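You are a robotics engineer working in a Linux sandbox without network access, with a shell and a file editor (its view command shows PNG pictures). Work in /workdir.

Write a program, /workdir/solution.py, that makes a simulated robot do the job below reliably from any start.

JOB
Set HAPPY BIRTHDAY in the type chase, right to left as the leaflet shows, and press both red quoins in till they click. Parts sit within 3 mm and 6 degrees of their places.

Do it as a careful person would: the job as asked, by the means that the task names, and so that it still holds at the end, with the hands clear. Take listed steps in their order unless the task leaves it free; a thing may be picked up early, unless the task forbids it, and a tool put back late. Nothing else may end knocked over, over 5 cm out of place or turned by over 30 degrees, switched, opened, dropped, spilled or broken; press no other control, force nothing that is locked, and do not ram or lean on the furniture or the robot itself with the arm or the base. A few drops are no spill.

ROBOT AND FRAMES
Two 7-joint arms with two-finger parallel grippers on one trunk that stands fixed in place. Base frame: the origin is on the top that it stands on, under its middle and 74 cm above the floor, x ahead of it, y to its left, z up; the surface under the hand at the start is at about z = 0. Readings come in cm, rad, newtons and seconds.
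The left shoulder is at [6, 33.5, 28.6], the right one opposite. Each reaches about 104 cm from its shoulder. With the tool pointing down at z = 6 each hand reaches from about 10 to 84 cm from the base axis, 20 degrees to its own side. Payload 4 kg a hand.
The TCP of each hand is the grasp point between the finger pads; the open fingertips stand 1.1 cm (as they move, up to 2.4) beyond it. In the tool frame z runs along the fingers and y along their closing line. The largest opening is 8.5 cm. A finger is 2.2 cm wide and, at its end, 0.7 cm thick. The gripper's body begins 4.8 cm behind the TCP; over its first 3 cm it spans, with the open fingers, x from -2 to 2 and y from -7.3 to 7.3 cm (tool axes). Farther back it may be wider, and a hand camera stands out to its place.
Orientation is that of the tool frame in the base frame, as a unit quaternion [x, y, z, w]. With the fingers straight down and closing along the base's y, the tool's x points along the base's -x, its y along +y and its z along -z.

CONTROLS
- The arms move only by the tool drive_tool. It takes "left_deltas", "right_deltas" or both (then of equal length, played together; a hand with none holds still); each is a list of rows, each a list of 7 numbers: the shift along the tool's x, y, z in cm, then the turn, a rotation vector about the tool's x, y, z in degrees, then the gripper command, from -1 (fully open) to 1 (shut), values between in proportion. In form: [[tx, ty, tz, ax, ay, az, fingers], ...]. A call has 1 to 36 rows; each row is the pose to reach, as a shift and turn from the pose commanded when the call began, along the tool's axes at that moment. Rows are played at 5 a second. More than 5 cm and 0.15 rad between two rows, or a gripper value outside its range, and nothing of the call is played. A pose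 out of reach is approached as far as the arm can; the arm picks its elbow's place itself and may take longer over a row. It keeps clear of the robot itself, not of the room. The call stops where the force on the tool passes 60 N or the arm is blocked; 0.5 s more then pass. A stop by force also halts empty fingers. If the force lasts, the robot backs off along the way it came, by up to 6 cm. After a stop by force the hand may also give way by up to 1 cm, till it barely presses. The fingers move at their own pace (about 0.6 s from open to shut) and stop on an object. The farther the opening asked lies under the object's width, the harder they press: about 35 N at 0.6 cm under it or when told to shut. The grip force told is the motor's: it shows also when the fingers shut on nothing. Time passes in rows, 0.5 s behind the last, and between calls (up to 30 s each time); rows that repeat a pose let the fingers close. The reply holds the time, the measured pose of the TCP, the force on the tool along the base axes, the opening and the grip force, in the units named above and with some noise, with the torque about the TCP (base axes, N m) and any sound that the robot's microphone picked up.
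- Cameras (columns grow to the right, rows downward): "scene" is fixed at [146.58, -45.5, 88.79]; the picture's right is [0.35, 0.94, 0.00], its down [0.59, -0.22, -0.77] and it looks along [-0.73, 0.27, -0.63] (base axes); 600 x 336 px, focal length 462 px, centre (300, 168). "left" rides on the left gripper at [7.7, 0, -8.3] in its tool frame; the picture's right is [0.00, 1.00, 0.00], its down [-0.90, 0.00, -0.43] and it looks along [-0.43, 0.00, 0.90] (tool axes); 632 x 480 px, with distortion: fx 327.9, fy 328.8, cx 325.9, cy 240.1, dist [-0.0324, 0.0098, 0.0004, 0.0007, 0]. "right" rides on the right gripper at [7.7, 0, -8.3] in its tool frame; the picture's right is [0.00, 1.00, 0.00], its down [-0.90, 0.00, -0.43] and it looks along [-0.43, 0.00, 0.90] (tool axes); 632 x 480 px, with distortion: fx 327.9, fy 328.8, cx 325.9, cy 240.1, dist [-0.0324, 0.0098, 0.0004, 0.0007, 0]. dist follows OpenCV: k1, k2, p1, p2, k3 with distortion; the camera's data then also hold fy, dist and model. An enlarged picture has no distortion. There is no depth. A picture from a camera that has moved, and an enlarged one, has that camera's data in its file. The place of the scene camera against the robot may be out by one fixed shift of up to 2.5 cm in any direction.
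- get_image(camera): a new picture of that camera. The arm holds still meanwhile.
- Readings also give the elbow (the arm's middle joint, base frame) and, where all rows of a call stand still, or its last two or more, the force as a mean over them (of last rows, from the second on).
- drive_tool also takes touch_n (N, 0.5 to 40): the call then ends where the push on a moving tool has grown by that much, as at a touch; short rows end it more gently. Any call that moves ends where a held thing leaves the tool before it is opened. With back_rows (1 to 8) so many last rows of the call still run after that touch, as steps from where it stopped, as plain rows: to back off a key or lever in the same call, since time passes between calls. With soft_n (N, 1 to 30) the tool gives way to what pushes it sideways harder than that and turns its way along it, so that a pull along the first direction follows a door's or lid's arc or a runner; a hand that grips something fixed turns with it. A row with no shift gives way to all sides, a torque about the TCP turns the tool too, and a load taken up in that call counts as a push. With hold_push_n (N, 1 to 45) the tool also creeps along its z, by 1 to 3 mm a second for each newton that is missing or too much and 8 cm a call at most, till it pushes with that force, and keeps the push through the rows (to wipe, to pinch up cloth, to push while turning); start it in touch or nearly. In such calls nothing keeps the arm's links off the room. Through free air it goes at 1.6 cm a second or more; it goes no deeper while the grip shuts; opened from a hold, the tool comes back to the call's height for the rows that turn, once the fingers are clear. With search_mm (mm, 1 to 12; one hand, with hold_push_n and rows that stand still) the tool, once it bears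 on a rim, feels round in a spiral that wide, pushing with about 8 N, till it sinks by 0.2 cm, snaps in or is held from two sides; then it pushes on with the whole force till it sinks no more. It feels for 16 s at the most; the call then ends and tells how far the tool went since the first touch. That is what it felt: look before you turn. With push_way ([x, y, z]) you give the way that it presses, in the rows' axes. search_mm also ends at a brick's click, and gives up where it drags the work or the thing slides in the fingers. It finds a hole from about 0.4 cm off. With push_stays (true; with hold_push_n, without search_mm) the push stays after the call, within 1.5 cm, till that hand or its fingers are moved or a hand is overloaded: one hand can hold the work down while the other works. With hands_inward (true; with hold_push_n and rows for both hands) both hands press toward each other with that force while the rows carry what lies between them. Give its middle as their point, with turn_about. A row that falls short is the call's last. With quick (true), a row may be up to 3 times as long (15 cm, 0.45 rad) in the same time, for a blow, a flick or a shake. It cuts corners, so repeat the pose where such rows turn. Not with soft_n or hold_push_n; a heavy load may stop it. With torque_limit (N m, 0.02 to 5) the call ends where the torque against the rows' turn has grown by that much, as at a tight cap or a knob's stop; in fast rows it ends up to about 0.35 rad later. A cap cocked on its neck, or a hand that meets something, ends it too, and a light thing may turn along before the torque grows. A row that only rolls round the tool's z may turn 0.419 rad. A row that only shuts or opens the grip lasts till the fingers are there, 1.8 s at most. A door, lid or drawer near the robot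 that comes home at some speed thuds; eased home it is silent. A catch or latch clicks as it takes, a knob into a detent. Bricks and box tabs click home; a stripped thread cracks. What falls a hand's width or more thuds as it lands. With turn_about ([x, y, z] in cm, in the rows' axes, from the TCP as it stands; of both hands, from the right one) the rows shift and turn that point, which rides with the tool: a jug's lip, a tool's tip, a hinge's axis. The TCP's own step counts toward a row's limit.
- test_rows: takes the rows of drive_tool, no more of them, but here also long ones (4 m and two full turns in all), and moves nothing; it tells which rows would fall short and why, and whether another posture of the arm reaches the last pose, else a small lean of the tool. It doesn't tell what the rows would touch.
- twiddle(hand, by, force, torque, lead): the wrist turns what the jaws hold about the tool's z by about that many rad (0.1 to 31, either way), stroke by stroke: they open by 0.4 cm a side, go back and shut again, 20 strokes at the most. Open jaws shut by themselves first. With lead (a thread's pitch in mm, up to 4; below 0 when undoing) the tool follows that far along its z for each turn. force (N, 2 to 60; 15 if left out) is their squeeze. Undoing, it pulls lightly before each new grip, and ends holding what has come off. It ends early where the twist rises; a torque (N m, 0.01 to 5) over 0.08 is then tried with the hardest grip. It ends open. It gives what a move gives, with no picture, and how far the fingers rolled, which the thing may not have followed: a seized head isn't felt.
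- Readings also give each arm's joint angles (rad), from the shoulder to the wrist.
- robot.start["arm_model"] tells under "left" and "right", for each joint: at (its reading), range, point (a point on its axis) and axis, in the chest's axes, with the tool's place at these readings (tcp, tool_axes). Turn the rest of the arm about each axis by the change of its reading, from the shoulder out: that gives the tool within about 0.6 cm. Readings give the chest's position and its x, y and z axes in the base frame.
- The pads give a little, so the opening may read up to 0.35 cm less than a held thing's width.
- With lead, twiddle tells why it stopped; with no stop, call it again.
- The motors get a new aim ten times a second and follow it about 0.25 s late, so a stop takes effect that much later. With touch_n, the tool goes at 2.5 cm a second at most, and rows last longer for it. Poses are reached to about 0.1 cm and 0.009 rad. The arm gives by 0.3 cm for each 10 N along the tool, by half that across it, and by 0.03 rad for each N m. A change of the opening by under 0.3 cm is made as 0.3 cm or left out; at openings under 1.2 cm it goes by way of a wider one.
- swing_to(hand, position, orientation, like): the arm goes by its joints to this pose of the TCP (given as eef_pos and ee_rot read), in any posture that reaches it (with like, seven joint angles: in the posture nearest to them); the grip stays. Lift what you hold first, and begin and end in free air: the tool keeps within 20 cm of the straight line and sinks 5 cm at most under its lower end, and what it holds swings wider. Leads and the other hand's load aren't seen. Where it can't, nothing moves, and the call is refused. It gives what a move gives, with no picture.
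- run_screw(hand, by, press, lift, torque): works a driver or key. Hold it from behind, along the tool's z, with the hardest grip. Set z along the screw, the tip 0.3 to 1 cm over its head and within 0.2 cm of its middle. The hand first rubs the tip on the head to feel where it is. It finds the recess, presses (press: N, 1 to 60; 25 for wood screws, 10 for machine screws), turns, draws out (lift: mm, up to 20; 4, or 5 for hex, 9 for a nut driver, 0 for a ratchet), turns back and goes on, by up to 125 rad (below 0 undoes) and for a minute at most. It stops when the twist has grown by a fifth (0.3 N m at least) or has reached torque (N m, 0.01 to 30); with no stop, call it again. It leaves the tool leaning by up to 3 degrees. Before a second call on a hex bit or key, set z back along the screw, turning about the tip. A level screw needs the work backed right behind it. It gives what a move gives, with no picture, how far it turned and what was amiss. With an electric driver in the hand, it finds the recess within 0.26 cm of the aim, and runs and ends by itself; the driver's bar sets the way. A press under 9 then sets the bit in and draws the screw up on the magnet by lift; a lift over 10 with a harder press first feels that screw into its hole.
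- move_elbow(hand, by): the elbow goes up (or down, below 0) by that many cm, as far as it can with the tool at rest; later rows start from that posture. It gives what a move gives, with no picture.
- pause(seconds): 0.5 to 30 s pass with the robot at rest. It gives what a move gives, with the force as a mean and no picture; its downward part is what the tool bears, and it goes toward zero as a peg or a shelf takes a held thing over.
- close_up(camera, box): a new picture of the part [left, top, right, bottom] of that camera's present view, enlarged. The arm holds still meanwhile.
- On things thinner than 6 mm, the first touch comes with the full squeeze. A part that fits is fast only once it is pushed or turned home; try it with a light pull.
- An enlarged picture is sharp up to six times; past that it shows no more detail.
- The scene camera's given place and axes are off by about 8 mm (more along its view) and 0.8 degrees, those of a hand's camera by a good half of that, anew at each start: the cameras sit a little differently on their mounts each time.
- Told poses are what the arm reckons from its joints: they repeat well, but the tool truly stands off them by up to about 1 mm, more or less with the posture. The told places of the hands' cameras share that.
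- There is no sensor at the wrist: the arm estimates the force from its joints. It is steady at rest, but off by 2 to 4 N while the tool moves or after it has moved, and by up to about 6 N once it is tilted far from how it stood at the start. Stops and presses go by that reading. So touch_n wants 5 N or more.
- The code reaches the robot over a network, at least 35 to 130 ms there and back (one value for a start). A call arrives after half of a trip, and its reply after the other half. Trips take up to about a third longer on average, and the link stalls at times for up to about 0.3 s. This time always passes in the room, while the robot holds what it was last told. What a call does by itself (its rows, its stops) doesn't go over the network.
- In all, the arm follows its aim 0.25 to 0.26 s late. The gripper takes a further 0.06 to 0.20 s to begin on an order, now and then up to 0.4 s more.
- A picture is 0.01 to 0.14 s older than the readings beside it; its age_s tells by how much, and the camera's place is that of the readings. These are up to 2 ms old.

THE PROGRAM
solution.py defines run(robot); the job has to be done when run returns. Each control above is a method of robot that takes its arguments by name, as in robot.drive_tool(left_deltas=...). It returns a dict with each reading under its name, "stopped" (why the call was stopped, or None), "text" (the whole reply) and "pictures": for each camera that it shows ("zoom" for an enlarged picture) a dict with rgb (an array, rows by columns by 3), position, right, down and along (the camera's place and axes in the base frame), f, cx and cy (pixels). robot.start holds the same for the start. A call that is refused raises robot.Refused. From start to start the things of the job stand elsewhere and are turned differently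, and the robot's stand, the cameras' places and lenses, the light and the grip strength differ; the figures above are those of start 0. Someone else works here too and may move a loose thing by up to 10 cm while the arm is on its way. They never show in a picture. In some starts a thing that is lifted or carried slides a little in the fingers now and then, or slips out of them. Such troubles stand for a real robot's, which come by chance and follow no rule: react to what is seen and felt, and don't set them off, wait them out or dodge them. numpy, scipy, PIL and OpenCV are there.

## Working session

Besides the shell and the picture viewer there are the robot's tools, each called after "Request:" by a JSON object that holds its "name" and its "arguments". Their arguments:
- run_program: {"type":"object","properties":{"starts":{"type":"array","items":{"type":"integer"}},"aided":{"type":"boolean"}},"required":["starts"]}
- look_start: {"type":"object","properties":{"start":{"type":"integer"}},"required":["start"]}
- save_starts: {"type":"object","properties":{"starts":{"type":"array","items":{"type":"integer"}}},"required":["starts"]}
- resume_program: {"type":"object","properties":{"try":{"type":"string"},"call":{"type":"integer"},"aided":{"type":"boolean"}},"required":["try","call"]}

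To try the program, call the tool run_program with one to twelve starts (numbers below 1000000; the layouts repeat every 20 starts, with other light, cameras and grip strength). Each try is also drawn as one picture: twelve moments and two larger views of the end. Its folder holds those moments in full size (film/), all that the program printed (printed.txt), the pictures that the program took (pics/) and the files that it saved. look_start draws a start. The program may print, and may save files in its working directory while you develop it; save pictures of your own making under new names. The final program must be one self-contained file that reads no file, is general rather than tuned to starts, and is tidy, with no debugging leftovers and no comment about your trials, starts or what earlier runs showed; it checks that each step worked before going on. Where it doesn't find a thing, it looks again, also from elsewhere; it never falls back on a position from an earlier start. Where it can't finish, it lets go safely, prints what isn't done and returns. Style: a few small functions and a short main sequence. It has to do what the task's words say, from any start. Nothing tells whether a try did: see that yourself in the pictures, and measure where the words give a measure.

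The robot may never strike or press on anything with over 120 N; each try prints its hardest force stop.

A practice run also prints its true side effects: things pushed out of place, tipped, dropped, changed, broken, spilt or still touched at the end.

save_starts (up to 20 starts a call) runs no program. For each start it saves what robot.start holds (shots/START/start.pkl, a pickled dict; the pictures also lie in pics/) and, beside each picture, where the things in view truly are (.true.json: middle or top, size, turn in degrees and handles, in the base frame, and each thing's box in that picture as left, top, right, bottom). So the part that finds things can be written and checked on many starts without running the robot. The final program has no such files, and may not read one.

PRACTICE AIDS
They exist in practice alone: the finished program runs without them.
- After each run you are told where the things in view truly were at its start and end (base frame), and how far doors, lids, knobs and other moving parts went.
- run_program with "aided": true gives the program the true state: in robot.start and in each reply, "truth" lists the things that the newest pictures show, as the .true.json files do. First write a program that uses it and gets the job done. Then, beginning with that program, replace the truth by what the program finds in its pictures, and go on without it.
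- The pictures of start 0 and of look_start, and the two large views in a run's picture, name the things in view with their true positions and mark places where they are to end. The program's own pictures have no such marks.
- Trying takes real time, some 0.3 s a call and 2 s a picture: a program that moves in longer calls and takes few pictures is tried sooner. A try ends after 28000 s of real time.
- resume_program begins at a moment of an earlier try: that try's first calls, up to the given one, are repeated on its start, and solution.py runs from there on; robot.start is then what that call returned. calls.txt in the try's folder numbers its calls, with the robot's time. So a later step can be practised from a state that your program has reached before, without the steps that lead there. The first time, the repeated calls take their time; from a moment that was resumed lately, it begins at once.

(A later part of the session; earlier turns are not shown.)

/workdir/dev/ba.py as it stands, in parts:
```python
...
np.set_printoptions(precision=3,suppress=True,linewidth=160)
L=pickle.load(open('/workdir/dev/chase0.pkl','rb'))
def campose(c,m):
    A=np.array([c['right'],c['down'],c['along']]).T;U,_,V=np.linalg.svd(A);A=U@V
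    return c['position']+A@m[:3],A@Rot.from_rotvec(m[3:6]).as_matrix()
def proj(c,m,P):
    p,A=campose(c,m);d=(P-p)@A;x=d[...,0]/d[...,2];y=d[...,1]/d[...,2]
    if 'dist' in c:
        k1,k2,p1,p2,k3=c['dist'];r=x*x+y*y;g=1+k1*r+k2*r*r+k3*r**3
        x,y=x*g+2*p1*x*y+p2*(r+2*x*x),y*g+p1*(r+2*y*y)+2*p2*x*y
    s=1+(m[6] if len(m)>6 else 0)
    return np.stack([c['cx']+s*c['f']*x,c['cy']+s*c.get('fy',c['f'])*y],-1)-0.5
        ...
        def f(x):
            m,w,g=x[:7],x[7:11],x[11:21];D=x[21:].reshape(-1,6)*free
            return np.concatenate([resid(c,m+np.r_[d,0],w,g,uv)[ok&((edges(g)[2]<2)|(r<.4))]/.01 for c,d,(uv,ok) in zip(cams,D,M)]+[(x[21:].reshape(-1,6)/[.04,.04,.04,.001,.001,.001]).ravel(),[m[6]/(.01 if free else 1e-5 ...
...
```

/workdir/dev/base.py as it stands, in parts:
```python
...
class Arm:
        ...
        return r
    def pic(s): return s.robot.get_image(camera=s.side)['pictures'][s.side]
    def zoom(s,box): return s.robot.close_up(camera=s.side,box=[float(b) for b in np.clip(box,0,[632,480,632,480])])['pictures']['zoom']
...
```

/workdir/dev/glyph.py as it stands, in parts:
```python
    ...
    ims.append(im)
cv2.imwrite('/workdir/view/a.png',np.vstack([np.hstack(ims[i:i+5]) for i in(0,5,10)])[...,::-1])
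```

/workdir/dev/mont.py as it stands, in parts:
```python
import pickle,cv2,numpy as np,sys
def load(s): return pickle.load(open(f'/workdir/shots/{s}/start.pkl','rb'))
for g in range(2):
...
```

View /workdir/view/b.png

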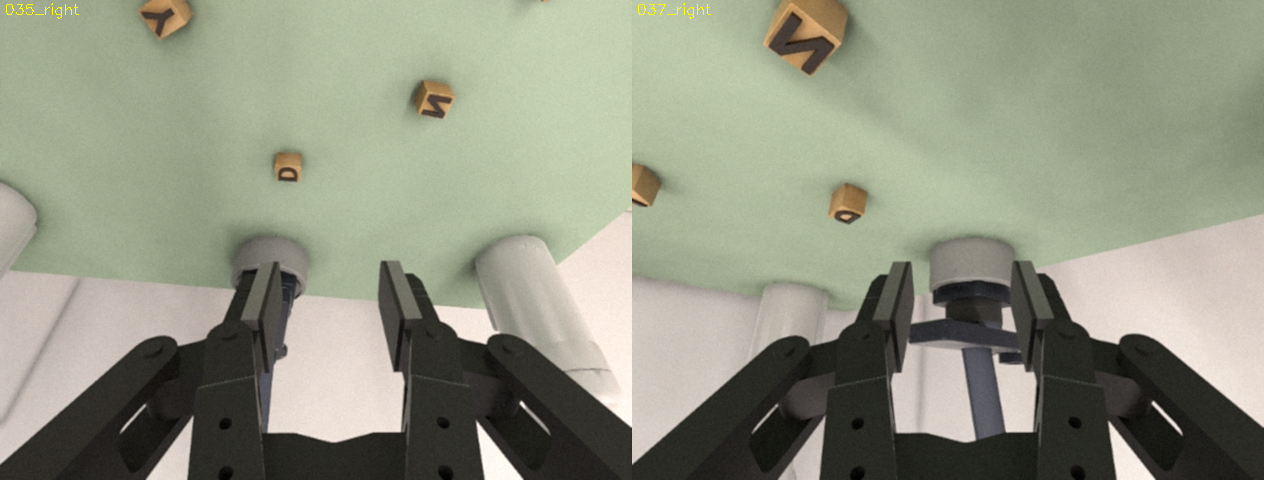

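```bash
cd /workdir
cat > dev/tab.py <<'E'
import pickle,cv2,numpy as np,json,sys
sys.path.insert(0,'/workdir/dev')
from ba import proj
ims=[]
for s in range(20):
    d=pickle.load(open(f'/workdir/shots/{s}/start.pkl','rb'))
    xs=np.arange(110,-25,-.4);ys=np.arange(70,-70,-.4);Y,X=np.meshgrid(ys,xs);P=np.stack([X,Y,0*X],-1)
    out=np.zeros(X.shape+(3,),np.uint8);g=np.zeros(X.shape,bool)
    for n in('scene','left','right'):
        c=d['pictures'][n];uv=proj(c,np.zeros(6),P).astype(np.float32);uv[(P-c['position'])@c['along']<10]=-9
        im=cv2.remap(c['rgb'],uv[...,0],uv[...,1],1);f=im.astype(float);gg=(f[...,1]-(f[...,0]+f[...,2])/2)/(f.sum(-1)+30)>.025
        gg&=f[...,1]>f[...,0]
        k=(gg&~g)|(out.sum(-1)==0);out[k]=im[k];g|=gg
    for v in(-40,-20,0,20,40,60):out[::6,int((70-v)/.4)]=(0,0,255)
    for v in(0,20,40,60,80,100):out[int((110-v)/.4),::6]=(0,0,255)
    for n in('left','right'):
        e=d[n+'_elbow'];cv2.circle(out,(int((70-e[1])/.4),int((110-e[0])/.4)),12,(255,0,0),1)
    cv2.putText(out,str(s),(5,25),0,1,(255,0,0),2);ims.append(out)
cv2.imwrite('/workdir/view/a.png',np.vstack([np.hstack(ims[i:i+5]) for i in range(0,20,5)])[...,::-1])
E
python3 dev/tab.py; cat > dev/ik.py <<'E'
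import pickle,numpy as np
from scipy.spatial.transform import Rotation as Rot
np.set_printoptions(precision=3,suppress=True,linewidth=160)
d=pickle.load(open('/workdir/shots/0/start.pkl','rb'));M=d['arm_model']['right']
def fk(q):
    R=np.eye(3);t=np.array(d['chest position']);pts=[];ax=[]
    for a,p,dq in zip(np.array(M['axis']),np.array(M['point']),q-np.array(M['at'])):
        pts.append(R@p+t);ax.append(R@a);S=Rot.from_rotvec(a*dq).as_matrix();t=t+R@(p-S@p);R=R@S
    return R@M['tcp']+t,R@np.array(M['tool_axes']).T,np.array(pts),np.array(ax)
def follow(q,p1,R1,n=20):
    p0,R0,_,_=fk(q);w=Rot.from_matrix(R1@R0.T).as_rotvec()
    for k in list(range(1,n+1))+[n]*2:
        p,R,pts,ax=fk(q);J=np.vstack([np.cross(ax,p-pts).T/100,ax.T*.3])
        e=np.r_[(p0+(p1-p0)*k/n-p)/100,.3*Rot.from_matrix(Rot.from_rotvec(w*k/n).as_matrix()@R0@R.T).as_rotvec()]
        q=q+J.T@np.linalg.solve(J@J.T+1e-5*np.eye(6),e)
    return q
L=[l for f in('chase0','blocks0') for l in pickle.load(open(f'/workdir/dev/{f}.pkl','rb')) if not l['tag'].endswith('z')]
q=np.array(M['at'])
for l in L:
    qq=follow(q,l['p'],l['R']);print(l['q'],qq-l['q'],(fk(l['q'])[0]-l['p']).round(2));q=l['q']
E
python3 dev/ik.py
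```

```text
[ 0.113  0.92  -0.873  1.222  0.688  1.295  2.182] [-0.004  0.004 -0.01  -0.     0.008  0.004 -0.006] [-0.    0.02  0.03]
[ 0.372  1.346 -0.812  0.105  0.621  2.053  2.635] [-0.    -0.    -0.007 -0.     0.007 -0.    -0.   ] [-0.05  0.01 -0.03]
[ 0.168  0.777 -0.724  1.623  0.906  0.867  1.859] [-0.01   0.006 -0.017 -0.     0.015  0.009 -0.01 ] [-0.05  0.07  0.01]
[ 0.202  0.833 -0.607  1.244  0.466  1.211  1.278] [-0.004  0.    -0.009  0.002  0.007  0.    -0.006] [ 0.03 -0.02 -0.04]
[-0.162  0.752 -0.691  1.529  0.162  0.867  1.119] [-0.002 -0.    -0.001  0.002  0.001 -0.003 -0.002] [-0.03  0.06  0.02]
[ 0.241  0.846 -0.421  1.403  0.382  0.976  0.824] [-0.003  0.001 -0.003 -0.     0.002 -0.001 -0.002] [-0.07  0.03  0.03]
[ 0.365  0.742 -0.269  1.299  0.197  1.127  0.222] [-0.001 -0.001 -0.001  0.001  0.002 -0.001 -0.003] [-0.03  0.05 -0.03]
[ 0.483  0.723 -0.07   1.312  0.052  1.107 -0.557] [ 0.011 -0.001  0.021  0.    -0.015 -0.     0.013] [-0.04  0.02 -0.01]
[ 0.506  0.775 -0.065  1.464  0.059  0.902 -0.583] [-0.001 -0.    -0.001  0.     0.002 -0.001 -0.001] [-0.04  0.04  0.  ]
[ 0.382  1.136 -0.115  0.531 -0.052  1.791 -0.456] [ 0.    -0.    -0.002  0.001  0.001 -0.001  0.   ] [ 0.02 -0.03  0.01]
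[ 0.583  0.737  0.105  1.281 -0.079  1.133 -1.257] [-0.001 -0.002 -0.002  0.     0.002 -0.002  0.   ] [-0.06  0.   -0.08]
[ 0.686  0.759  0.305  1.258 -0.225  1.164 -1.943] [-0.003 -0.    -0.004  0.001  0.002  0.001 -0.   ] [0.03 0.07 0.02]
[-0.176  0.794 -0.873  1.546  0.656  1.11   2.29 ] [ 0.92  -0.104  1.581  0.043 -1.154 -0.064 -5.335] [0.04 0.08 0.05]
[-0.091  0.922 -0.84   1.244  0.67   1.257  2.402] [-0.001  0.002 -0.002  0.002  0.002 -0.001 -0.   ] [ 0.05 -0.03  0.08]
[ 0.346  1.143 -0.78   0.646  0.695  1.511  2.363] [-0.001  0.     0.004  0.    -0.004 -0.002  0.002] [-0.06  0.08  0.07]
[ 0.272  0.902 -0.833  1.285  0.665  1.23   2.014] [ 0.004 -0.002  0.01  -0.    -0.007 -0.002  0.004] [0.01 0.03 0.07]
[ 0.452  1.286 -0.738  0.223  0.709  1.686  2.534] [-0.002  0.    -0.018  0.005  0.017 -0.001 -0.003] [ 0.05 -0.04  0.04]
[ 0.051  1.08  -0.815  0.833  0.705  1.435  2.519] [ 0.004 -0.005  0.022  0.002 -0.019 -0.007  0.007] [-0.    0.06  0.06]
[-0.202  0.569 -0.972  1.99   0.609  0.909  2.047] [ 0.002 -0.004  0.005  0.    -0.004 -0.003  0.004] [-0.03 -0.   -0.04]
[ 0.131  0.97  -0.754  1.119  0.84   1.103  2.234] [-0.004  0.005 -0.012 -0.001  0.009  0.004 -0.004] [ 0.02 -0.05  0.08]
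[-0.424  0.574 -0.986  2.002  0.616  0.899  2.248] [ 0.004 -0.004  0.007  0.    -0.004 -0.004  0.005] [-0.05 -0.01 -0.01]
[ 0.286  1.007 -0.803  1.019  0.674  1.349  2.176] [-0.002  0.002 -0.008  0.002  0.006  0.001 -0.002] [ 0.08 -0.05  0.04]
[ 0.473  0.517 -0.934  2.044  0.559  0.853  1.415] [ 0.004 -0.003  0.006 -0.    -0.005 -0.002  0.005] [ 0.02 -0.01 -0.01]
[ 0.157  0.735 -0.878  1.663  0.63   1.054  1.901] [-0.001  0.002 -0.002  0.     0.002  0.002 -0.   ] [0.01 0.04 0.03]
[ 0.374  0.677 -0.876  1.765  0.613  1.     1.653] [-0.001 -0.001 -0.001  0.001  0.001 -0.001 -0.003] [-0.    0.03 -0.01]
[ 0.084  1.091 -0.791  0.801  0.686  1.447  2.519] [-0.005  0.004 -0.018 -0.     0.015  0.004 -0.004] [-0.04  0.04 -0.01]
[-0.021  0.459 -0.995  2.157  0.557  0.796  1.81 ] [ 0.009 -0.006  0.017  0.002 -0.012 -0.008  0.013] [0.02 0.04 0.06]
```

View /workdir/view/a.png

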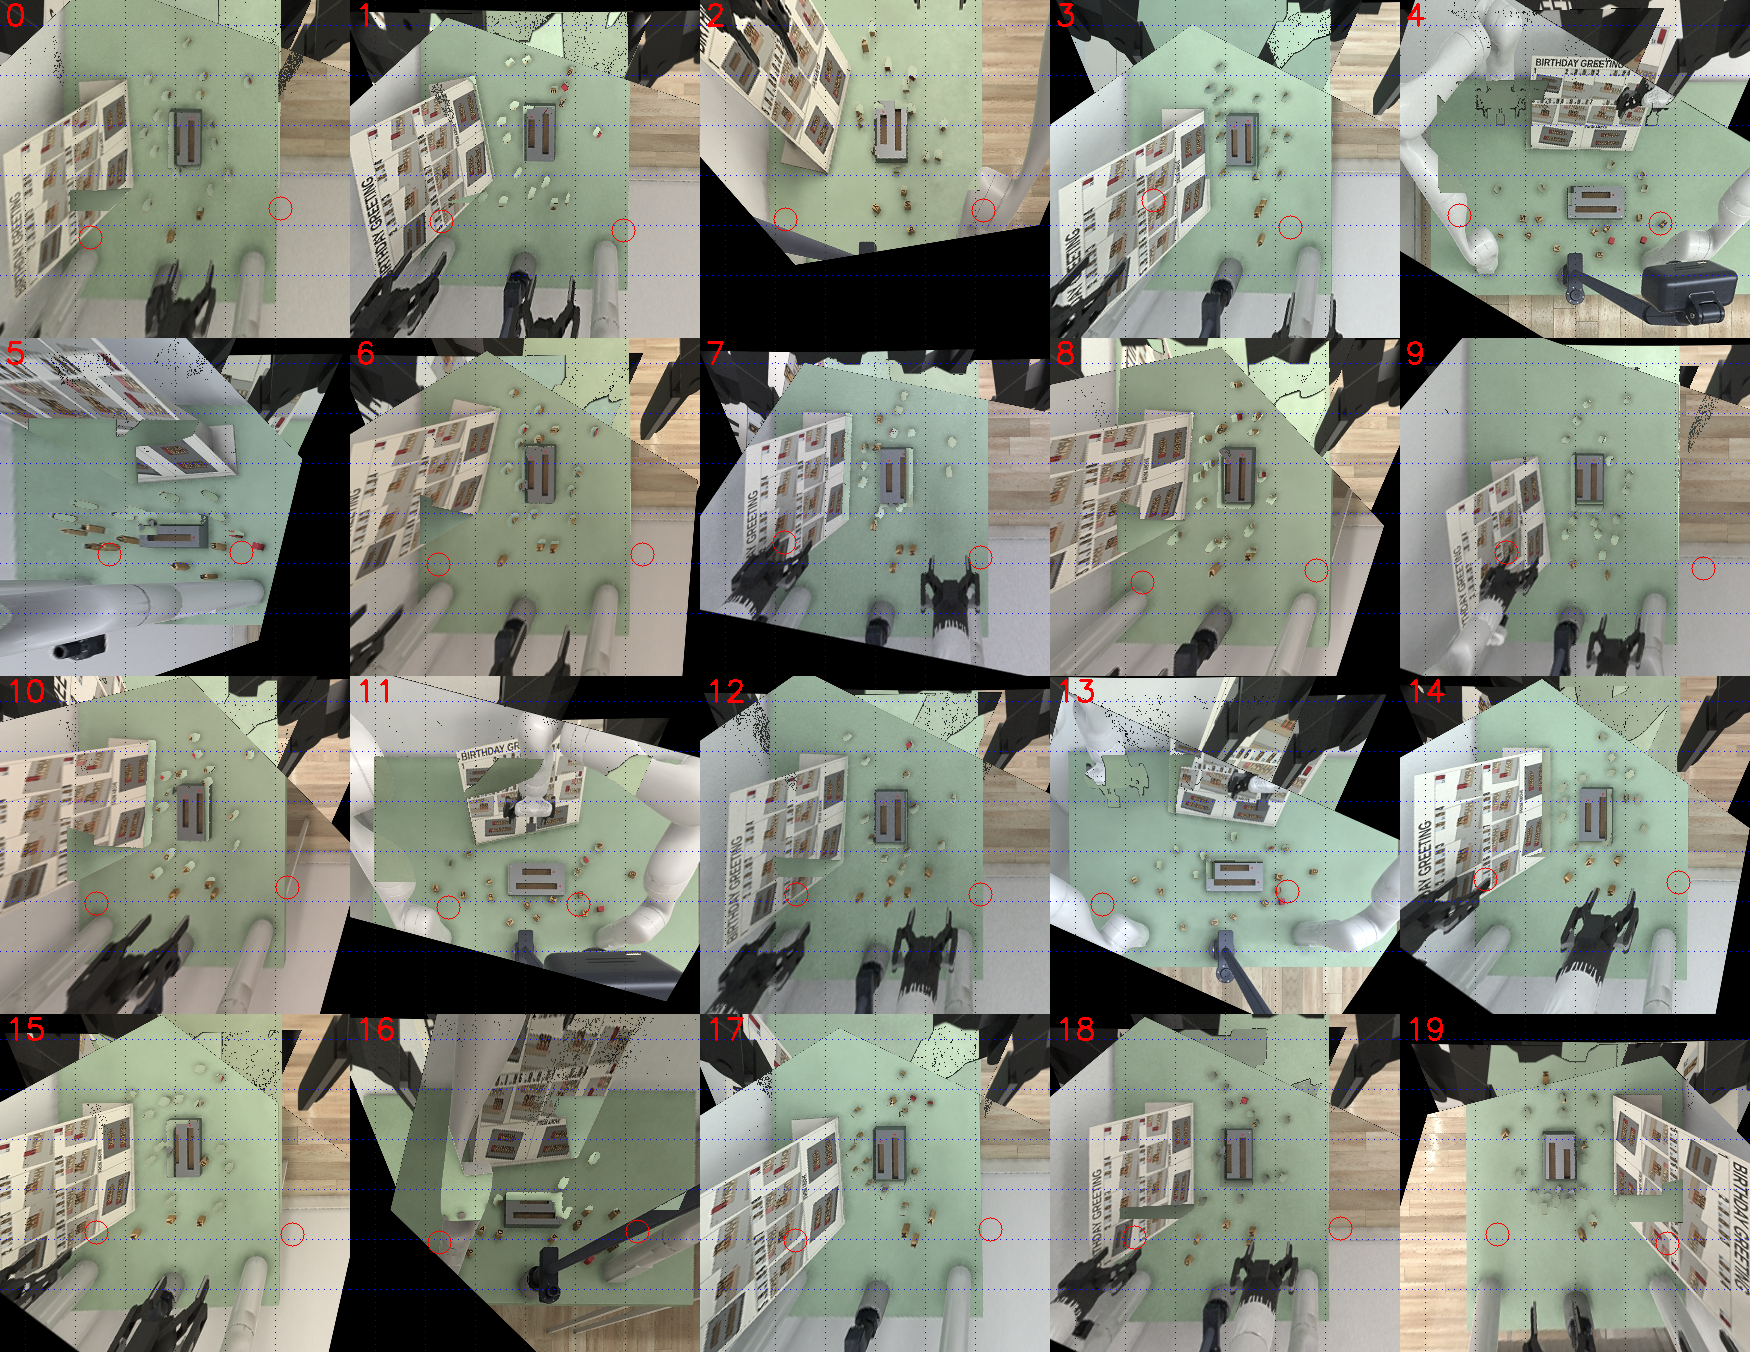

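```bash
cd /workdir && ls -la . dev runs && cat dev/base.py && cat dev/ik.py
```

```text
.:
total 40
drwxr-xr-x  8 agent agent 4096 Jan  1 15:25 .
drwxr-xr-x 22 root  root  4096 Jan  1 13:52 ..
drwxr-xr-x  2 agent agent 4096 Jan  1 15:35 dev
drwxr-xr-x  2 agent agent 4096 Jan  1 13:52 pics
drwxr-xr-x 13 agent agent 4096 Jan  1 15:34 runs
drwxr-xr-x 22 agent agent 4096 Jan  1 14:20 shots
-rw-r--r--  1 agent agent 3969 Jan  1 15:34 solution.py
drwxr-xr-x  3 agent agent 4096 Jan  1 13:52 start0
drwxr-xr-x  2 agent agent 4096 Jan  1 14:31 view

dev:
total 48044
drwxr-xr-x 2 agent agent     4096 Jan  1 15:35 .
drwxr-xr-x 8 agent agent     4096 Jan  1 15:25 ..
-rw-r--r-- 1 agent agent     3626 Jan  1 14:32 ba.py
-rw-r--r-- 1 agent agent     2667 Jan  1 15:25 base.py
-rw-r--r-- 1 agent agent 27291016 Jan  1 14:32 blocks0.pkl
-rw-r--r-- 1 agent agent      378 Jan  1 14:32 cal0.pkl
-rw-r--r-- 1 agent agent 21832846 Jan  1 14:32 chase0.pkl
-rw-r--r-- 1 agent agent     1073 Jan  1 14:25 e1.py
-rw-r--r-- 1 agent agent     1143 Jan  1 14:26 e2.py
-rw-r--r-- 1 agent agent     1137 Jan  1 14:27 e3.py
-rw-r--r-- 1 agent agent     1223 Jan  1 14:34 e4.py
-rw-r--r-- 1 agent agent      721 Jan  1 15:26 e5.py
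-rw-r--r-- 1 agent agent     1922 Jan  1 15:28 e6.py
-rw-r--r-- 1 agent agent     1302 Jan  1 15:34 e7.py
-rw-r--r-- 1 agent agent      939 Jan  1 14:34 glyph.py
-rw-r--r-- 1 agent agent     1184 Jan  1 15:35 ik.py
-rw-r--r-- 1 agent agent      678 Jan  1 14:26 m.py
-rw-r--r-- 1 agent agent      501 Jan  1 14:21 mont.py
-rw-r--r-- 1 agent agent     1138 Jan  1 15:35 tab.py

runs:
total 52
drwxr-xr-x 13 agent agent 4096 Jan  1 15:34 .
drwxr-xr-x  8 agent agent 4096 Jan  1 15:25 ..
drwxr-xr-x  4 agent agent 4096 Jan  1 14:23 003_start8
drwxr-xr-x  4 agent agent 4096 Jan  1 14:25 004_start0
drwxr-xr-x  4 agent agent 4096 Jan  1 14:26 005_start0
drwxr-xr-x  4 agent agent 4096 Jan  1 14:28 006_start0
drwxr-xr-x  4 agent agent 4096 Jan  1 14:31 007_start0
drwxr-xr-x  4 agent agent 4096 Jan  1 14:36 008_start0
drwxr-xr-x  3 agent agent 4096 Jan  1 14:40 009_start0
drwxr-xr-x  3 agent agent 4096 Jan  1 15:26 010_start0
drwxr-xr-x  4 agent agent 4096 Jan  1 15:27 011_start20
drwxr-xr-x  4 agent agent 4096 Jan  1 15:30 012_start20
drwxr-xr-x  4 agent agent 4096 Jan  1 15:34 013_start20
import numpy as np, pickle, cv2, time
from scipy.spatial.transform import Rotation as Rot
np.set_printoptions(precision=3,suppress=True,linewidth=160)
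def down(yaw,pitch=0):
    # yaw: direction (deg) in which the camera looks (tool -x); pitch: turn about tool y
    return Rot.from_euler('z',yaw,degrees=True).as_matrix()@np.diag([-1.,1,-1])@Rot.from_euler('y',pitch,degrees=True).as_matrix()
class Arm:
    def __init__(s,robot,side):
        s.robot=robot;s.side=side;s.grip=-1;s.read(robot.start);s.cp=s.p.copy();s.cR=s.R.copy()
    def read(s,r):
        if s.side+'_eef_pos' in r:
            s.r=r
            s.p=np.array(r[s.side+'_eef_pos']);s.R=Rot.from_quat(r[s.side+'_ee_rot']).as_matrix();s.q=np.array(r[s.side+'_joint angles'])
            s.F=np.array(r[s.side+'_contact_force']);s.gap=r[s.side+'_finger_gap']
    def rows(s,p,R,step=4,astep=.13,grip=None,hold=0):
        d=s.cR.T@(np.array(p)-s.cp);w=Rot.from_matrix(s.cR.T@R).as_rotvec()
        n=int(max(1,np.ceil(np.linalg.norm(d)/step),np.ceil(np.linalg.norm(w)/astep)))
        g=s.grip if grip is None else grip
        rows=[[*map(float,d*k/n),*map(float,np.degrees(w)*k/n),g] for k in range(1,n+1)]
        return rows+[rows[-1]]*hold
    def go(s,p,R=None,step=4,grip=None,hold=0,verbose=True,**kw):
        if R is None:R=s.cR
        if grip is not None:s.grip=grip
        r=s.robot.drive_tool(**{s.side+'_deltas':s.rows(p,R,step,hold=hold)},**kw);s.read(r)
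        p=np.array(p,float);d=p-s.cp
        if r['stopped'] and d@d>0: s.cp=s.cp+d*((s.p-s.cp)@d)/(d@d)
        else: s.cp=p
        s.cR=R
        if verbose:print(r['clock'],'go',np.array(p),'err',s.p-p,np.degrees(Rot.from_matrix(s.R@R.T).as_rotvec()),'F',s.F,'gap',s.gap,r[s.side+'_gripper_force'],extra(r))
        return r
    def pic(s): return s.robot.get_image(camera=s.side)['pictures'][s.side]
    def zoom(s,box): return s.robot.close_up(camera=s.side,box=[float(b) for b in np.clip(box,0,[632,480,632,480])])['pictures']['zoom']
def proj(c,P):
    d=np.array(P,float)-c['position'];z=d@c['along']
    return np.stack([c['cx']+c['f']*(d@c['right'])/z,c['cy']+c.get('fy',c['f'])*(d@c['down'])/z],-1)
def zoomat(a,c,P,half):
    u,v=proj(c,P);h=half*c['f']/((np.array(P)-c['position'])@c['along'])
    return a.zoom([u-h*632/480,v-h,u+h*632/480,v+h])

def G(gap): return 1-2*gap/8.52
def extra(r): return [k[:150].replace("the force on the tool changed by as much as was asked; the commanded pose now lies on the row's line, as far along as the tool got",'TOUCH')[:150] if 'changed by as much' not in k else 'TOUCH' for k in r['text'].split('\n') if not k.startswith(('left','right_','chest','clock','right joints'))]
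import pickle,numpy as np
from scipy.spatial.transform import Rotation as Rot
np.set_printoptions(precision=3,suppress=True,linewidth=160)
d=pickle.load(open('/workdir/shots/0/start.pkl','rb'));M=d['arm_model']['right']
def fk(q):
    R=np.eye(3);t=np.array(d['chest position']);pts=[];ax=[]
    for a,p,dq in zip(np.array(M['axis']),np.array(M['point']),q-np.array(M['at'])):
        pts.append(R@p+t);ax.append(R@a);S=Rot.from_rotvec(a*dq).as_matrix();t=t+R@(p-S@p);R=R@S
    return R@M['tcp']+t,R@np.array(M['tool_axes']).T,np.array(pts),np.array(ax)
def follow(q,p1,R1,n=20):
    p0,R0,_,_=fk(q);w=Rot.from_matrix(R1@R0.T).as_rotvec()
    for k in list(range(1,n+1))+[n]*2:
        p,R,pts,ax=fk(q);J=np.vstack([np.cross(ax,p-pts).T/100,ax.T*.3])
        e=np.r_[(p0+(p1-p0)*k/n-p)/100,.3*Rot.from_matrix(Rot.from_rotvec(w*k/n).as_matrix()@R0@R.T).as_rotvec()]
        q=q+J.T@np.linalg.solve(J@J.T+1e-5*np.eye(6),e)
    return q
L=[l for f in('chase0','blocks0') for l in pickle.load(open(f'/workdir/dev/{f}.pkl','rb')) if not l['tag'].endswith('z')]
q=np.array(M['at'])
for l in L:
    qq=follow(q,l['p'],l['R']);print(l['q'],qq-l['q'],(fk(l['q'])[0]-l['p']).round(2));q=l['q']
```

```bash
cd /workdir && cat dev/ba.py && cat dev/glyph.py && cat dev/tab.py && cat dev/m.py
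```

```text
import pickle,numpy as np,cv2
from scipy.spatial.transform import Rotation as Rot
from scipy.optimize import least_squares
from scipy.ndimage import map_coordinates
np.set_printoptions(precision=3,suppress=True,linewidth=160)
L=pickle.load(open('/workdir/dev/chase0.pkl','rb'))
def campose(c,m):
    A=np.array([c['right'],c['down'],c['along']]).T;U,_,V=np.linalg.svd(A);A=U@V
    return c['position']+A@m[:3],A@Rot.from_rotvec(m[3:6]).as_matrix()
def proj(c,m,P):
    p,A=campose(c,m);d=(P-p)@A;x=d[...,0]/d[...,2];y=d[...,1]/d[...,2]
    if 'dist' in c:
        k1,k2,p1,p2,k3=c['dist'];r=x*x+y*y;g=1+k1*r+k2*r*r+k3*r**3
        x,y=x*g+2*p1*x*y+p2*(r+2*x*x),y*g+p1*(r+2*y*y)+2*p2*x*y
    s=1+(m[6] if len(m)>6 else 0)
    return np.stack([c['cx']+s*c['f']*x,c['cy']+s*c.get('fy',c['f'])*y],-1)-0.5
def edges(g):
    # g: short x0,x1,y0,y1, long x0,x1,y0,y1, outer hx, hy
    P=[];N=[];I=[]
    for k,(x0,x1,y0,y1) in enumerate([g[0:4],g[4:8],(-g[8],g[8],-g[9],g[9])]):
        sg=1 if k<2 else -1
        for t in np.linspace(.08,.92,14):
            for y,n in((y0,-1),(y1,1)):P.append([x0+t*(x1-x0),y]);N.append([0,n*sg]);I.append(k)
        for t in np.linspace(.25,.75,5):
            for x,n in((x0,-1),(x1,1)):P.append([x,y0+t*(y1-y0)]);N.append([n*sg,0]);I.append(k)
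    return np.array(P),np.array(N,float),np.array(I)
def world(w,P):
    c,s=np.cos(w[3]),np.sin(w[3]);return np.stack([w[0]+c*P[...,0]-s*P[...,1],w[1]+s*P[...,0]+c*P[...,1],w[2]+0*P[...,0]],-1)
def measure(c,m,w,g,r):
    P,N,I=edges(g);t=np.linspace(-r,r,81);uv=proj(c,m,world(w,P[:,None]+t[None,:,None]*N[:,None]))
    im=c['rgb'][...,2].astype(float);v=map_coordinates(im,[uv[...,1],uv[...,0]],order=3,cval=np.nan,mode='constant')
    h,wd=im.shape;ok=(uv[...,0].min(1)>2)&(uv[...,0].max(1)<wd-3)&(uv[...,1].min(1)>2)&(uv[...,1].max(1)<h-3)
    d=np.gradient(np.nan_to_num(v),axis=1);k=d.argmax(1);ok&=(k>4)&(k<76)
    wgt=np.clip(d-0.4*d.max(1,keepdims=True),0,None)*(np.abs(np.arange(81)-k[:,None])<12)
    tt=(wgt*t).sum(1)/(wgt.sum(1)+1e-9);ok&=np.nan_to_num(v[:,-10:].mean(1)-v[:,:10].mean(1))>25
    return proj(c,m,world(w,P+tt[:,None]*N)),ok
def resid(c,m,w,g,uv):
    P,N,I=edges(g);a=proj(c,m,world(w,P));T=N[:,::-1]*[1,-1];b=proj(c,m,world(w,P+.01*T));n=proj(c,m,world(w,P+.01*N))-a
    t=b-a;cr=lambda u,v:u[:,0]*v[:,1]-u[:,1]*v[:,0]
    return cr(t,uv-a)/cr(t,n)*.01
if __name__=='__main__':
  for tag in('chasez','chase'):
    cams=[l['pic'] for l in L if l['tag']==tag]
    m=np.zeros(7);w=np.array([55.3,-5.6,1.6,-.005]);g=np.array([-5.7,5.7,1.5,4,-8.1,8.1,-4,-1.5,11,6.3])
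    ms=[np.zeros(7) for c in cams]
    for r in(1.2,.8,.5,.3,.2,.2):
        M=[measure(c,m+d,w,g,r) for c,d in zip(cams,ms)]
        free=r<.4
        def f(x):
            m,w,g=x[:7],x[7:11],x[11:21];D=x[21:].reshape(-1,6)*free
            return np.concatenate([resid(c,m+np.r_[d,0],w,g,uv)[ok&((edges(g)[2]<2)|(r<.4))]/.01 for c,d,(uv,ok) in zip(cams,D,M)]+[(x[21:].reshape(-1,6)/[.04,.04,.04,.001,.001,.001]).ravel(),[m[6]/(.01 if free else 1e-5),(g[8]-11)*.1,(g[9]-6.3)*.1,(g[0]+g[1])*(not free)*100,(g[2]+g[7])*(not free)*100]])
        s=least_squares(f,np.r_[m,w,g,np.array(ms)[:,:6].ravel()],loss='soft_l1',x_scale='jac',max_nfev=15);x=s.x
        m,w,g=x[:7],x[7:11],x[11:21];ms=[np.r_[d,0] for d in x[21:].reshape(-1,6)]
        print(tag,r,'m',m[:3],np.degrees(m[3:6]),m[6].round(4),'w',w,'g',g,'med',np.median(np.abs(s.fun)).round(2),len(s.fun))
    print('slots',g[1]-g[0],g[3]-g[2],g[5]-g[4],g[7]-g[6])
    if tag=='chasez':
        print(np.array(ms)[:,:6]*[1,1,1,57.3,57.3,57.3]);pickle.dump((m,w,g),open('/workdir/dev/cal0.pkl','wb'))
import sys;sys.path.insert(0,'/workdir/dev')
from ba import *
m,w,g=pickle.load(open('/workdir/dev/cal0.pkl','rb'))
B=[l['pic'] for l in pickle.load(open('/workdir/dev/blocks0.pkl','rb')) if l['tag']=='blockz']
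T=[('H',53.6,-17.4,104),('A',60.6,-16,124),('P',64,5,53),('P',50.2,5.9,-25),('Y',77.7,8.6,82),('B',79.6,-13.1,-168),('I',35.6,-16.1,114),('R',92.4,-6.4,-128),('T',41.2,-23.3,-17),('H',57,10.3,-163),('D',17.3,-1,-176),('A',41.9,-3.1,-6),('Y',29.2,8.4,34),('E',72.3,-11.9,2),('N',26.3,-12.2,-1)]
ims=[]
for c,(n,x,y,a) in zip(B,T):
    s=(np.arange(360)-179.5)/120;X,Y=np.meshgrid(s,-s)
    uv=proj(c,m,world([x,y,2.3,np.radians(a)],np.stack([X,Y],-1))).astype(np.float32)
    im=cv2.remap(c['rgb'],uv[...,0],uv[...,1],cv2.INTER_CUBIC)
    for k in range(0,360,60):
        im[k,::4]=(0,0,255);im[::4,k]=(0,0,255)
    ims.append(im)
cv2.imwrite('/workdir/view/a.png',np.vstack([np.hstack(ims[i:i+5]) for i in(0,5,10)])[...,::-1])
import pickle,cv2,numpy as np,json,sys
sys.path.insert(0,'/workdir/dev')
from ba import proj
ims=[]
for s in range(20):
    d=pickle.load(open(f'/workdir/shots/{s}/start.pkl','rb'))
    xs=np.arange(110,-25,-.4);ys=np.arange(70,-70,-.4);Y,X=np.meshgrid(ys,xs);P=np.stack([X,Y,0*X],-1)
    out=np.zeros(X.shape+(3,),np.uint8);g=np.zeros(X.shape,bool)
    for n in('scene','left','right'):
        c=d['pictures'][n];uv=proj(c,np.zeros(6),P).astype(np.float32);uv[(P-c['position'])@c['along']<10]=-9
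        im=cv2.remap(c['rgb'],uv[...,0],uv[...,1],1);f=im.astype(float);gg=(f[...,1]-(f[...,0]+f[...,2])/2)/(f.sum(-1)+30)>.025
        gg&=f[...,1]>f[...,0]
        k=(gg&~g)|(out.sum(-1)==0);out[k]=im[k];g|=gg
    for v in(-40,-20,0,20,40,60):out[::6,int((70-v)/.4)]=(0,0,255)
    for v in(0,20,40,60,80,100):out[int((110-v)/.4),::6]=(0,0,255)
    for n in('left','right'):
        e=d[n+'_elbow'];cv2.circle(out,(int((70-e[1])/.4),int((110-e[0])/.4)),12,(255,0,0),1)
    cv2.putText(out,str(s),(5,25),0,1,(255,0,0),2);ims.append(out)
cv2.imwrite('/workdir/view/a.png',np.vstack([np.hstack(ims[i:i+5]) for i in range(0,20,5)])[...,::-1])
import cv2,numpy as np,sys
# montage: m.py out cols scale files...
out,cols,sc=sys.argv[1],int(sys.argv[2]),float(sys.argv[3]);fs=sys.argv[4:]
ims=[]
for f in fs:
    im=cv2.imread(f); c=np.zeros((480,632,3),np.uint8); k=min(632/im.shape[1],480/im.shape[0]); im=cv2.resize(im,None,fx=k,fy=k); c[:im.shape[0],:im.shape[1]]=im[:480,:632]
    c=cv2.resize(c,None,fx=sc,fy=sc,interpolation=cv2.INTER_AREA if sc<1 else cv2.INTER_CUBIC)
    cv2.putText(c,f.split('/')[-1][:-4],(4,14),0,.5,(0,255,255),1);ims.append(c)
while len(ims)%cols: ims.append(np.zeros_like(ims[0]))
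cv2.imwrite('/workdir/view/'+out+'.png',np.vstack([np.hstack(ims[i:i+cols]) for i in range(0,len(ims),cols)]))
```

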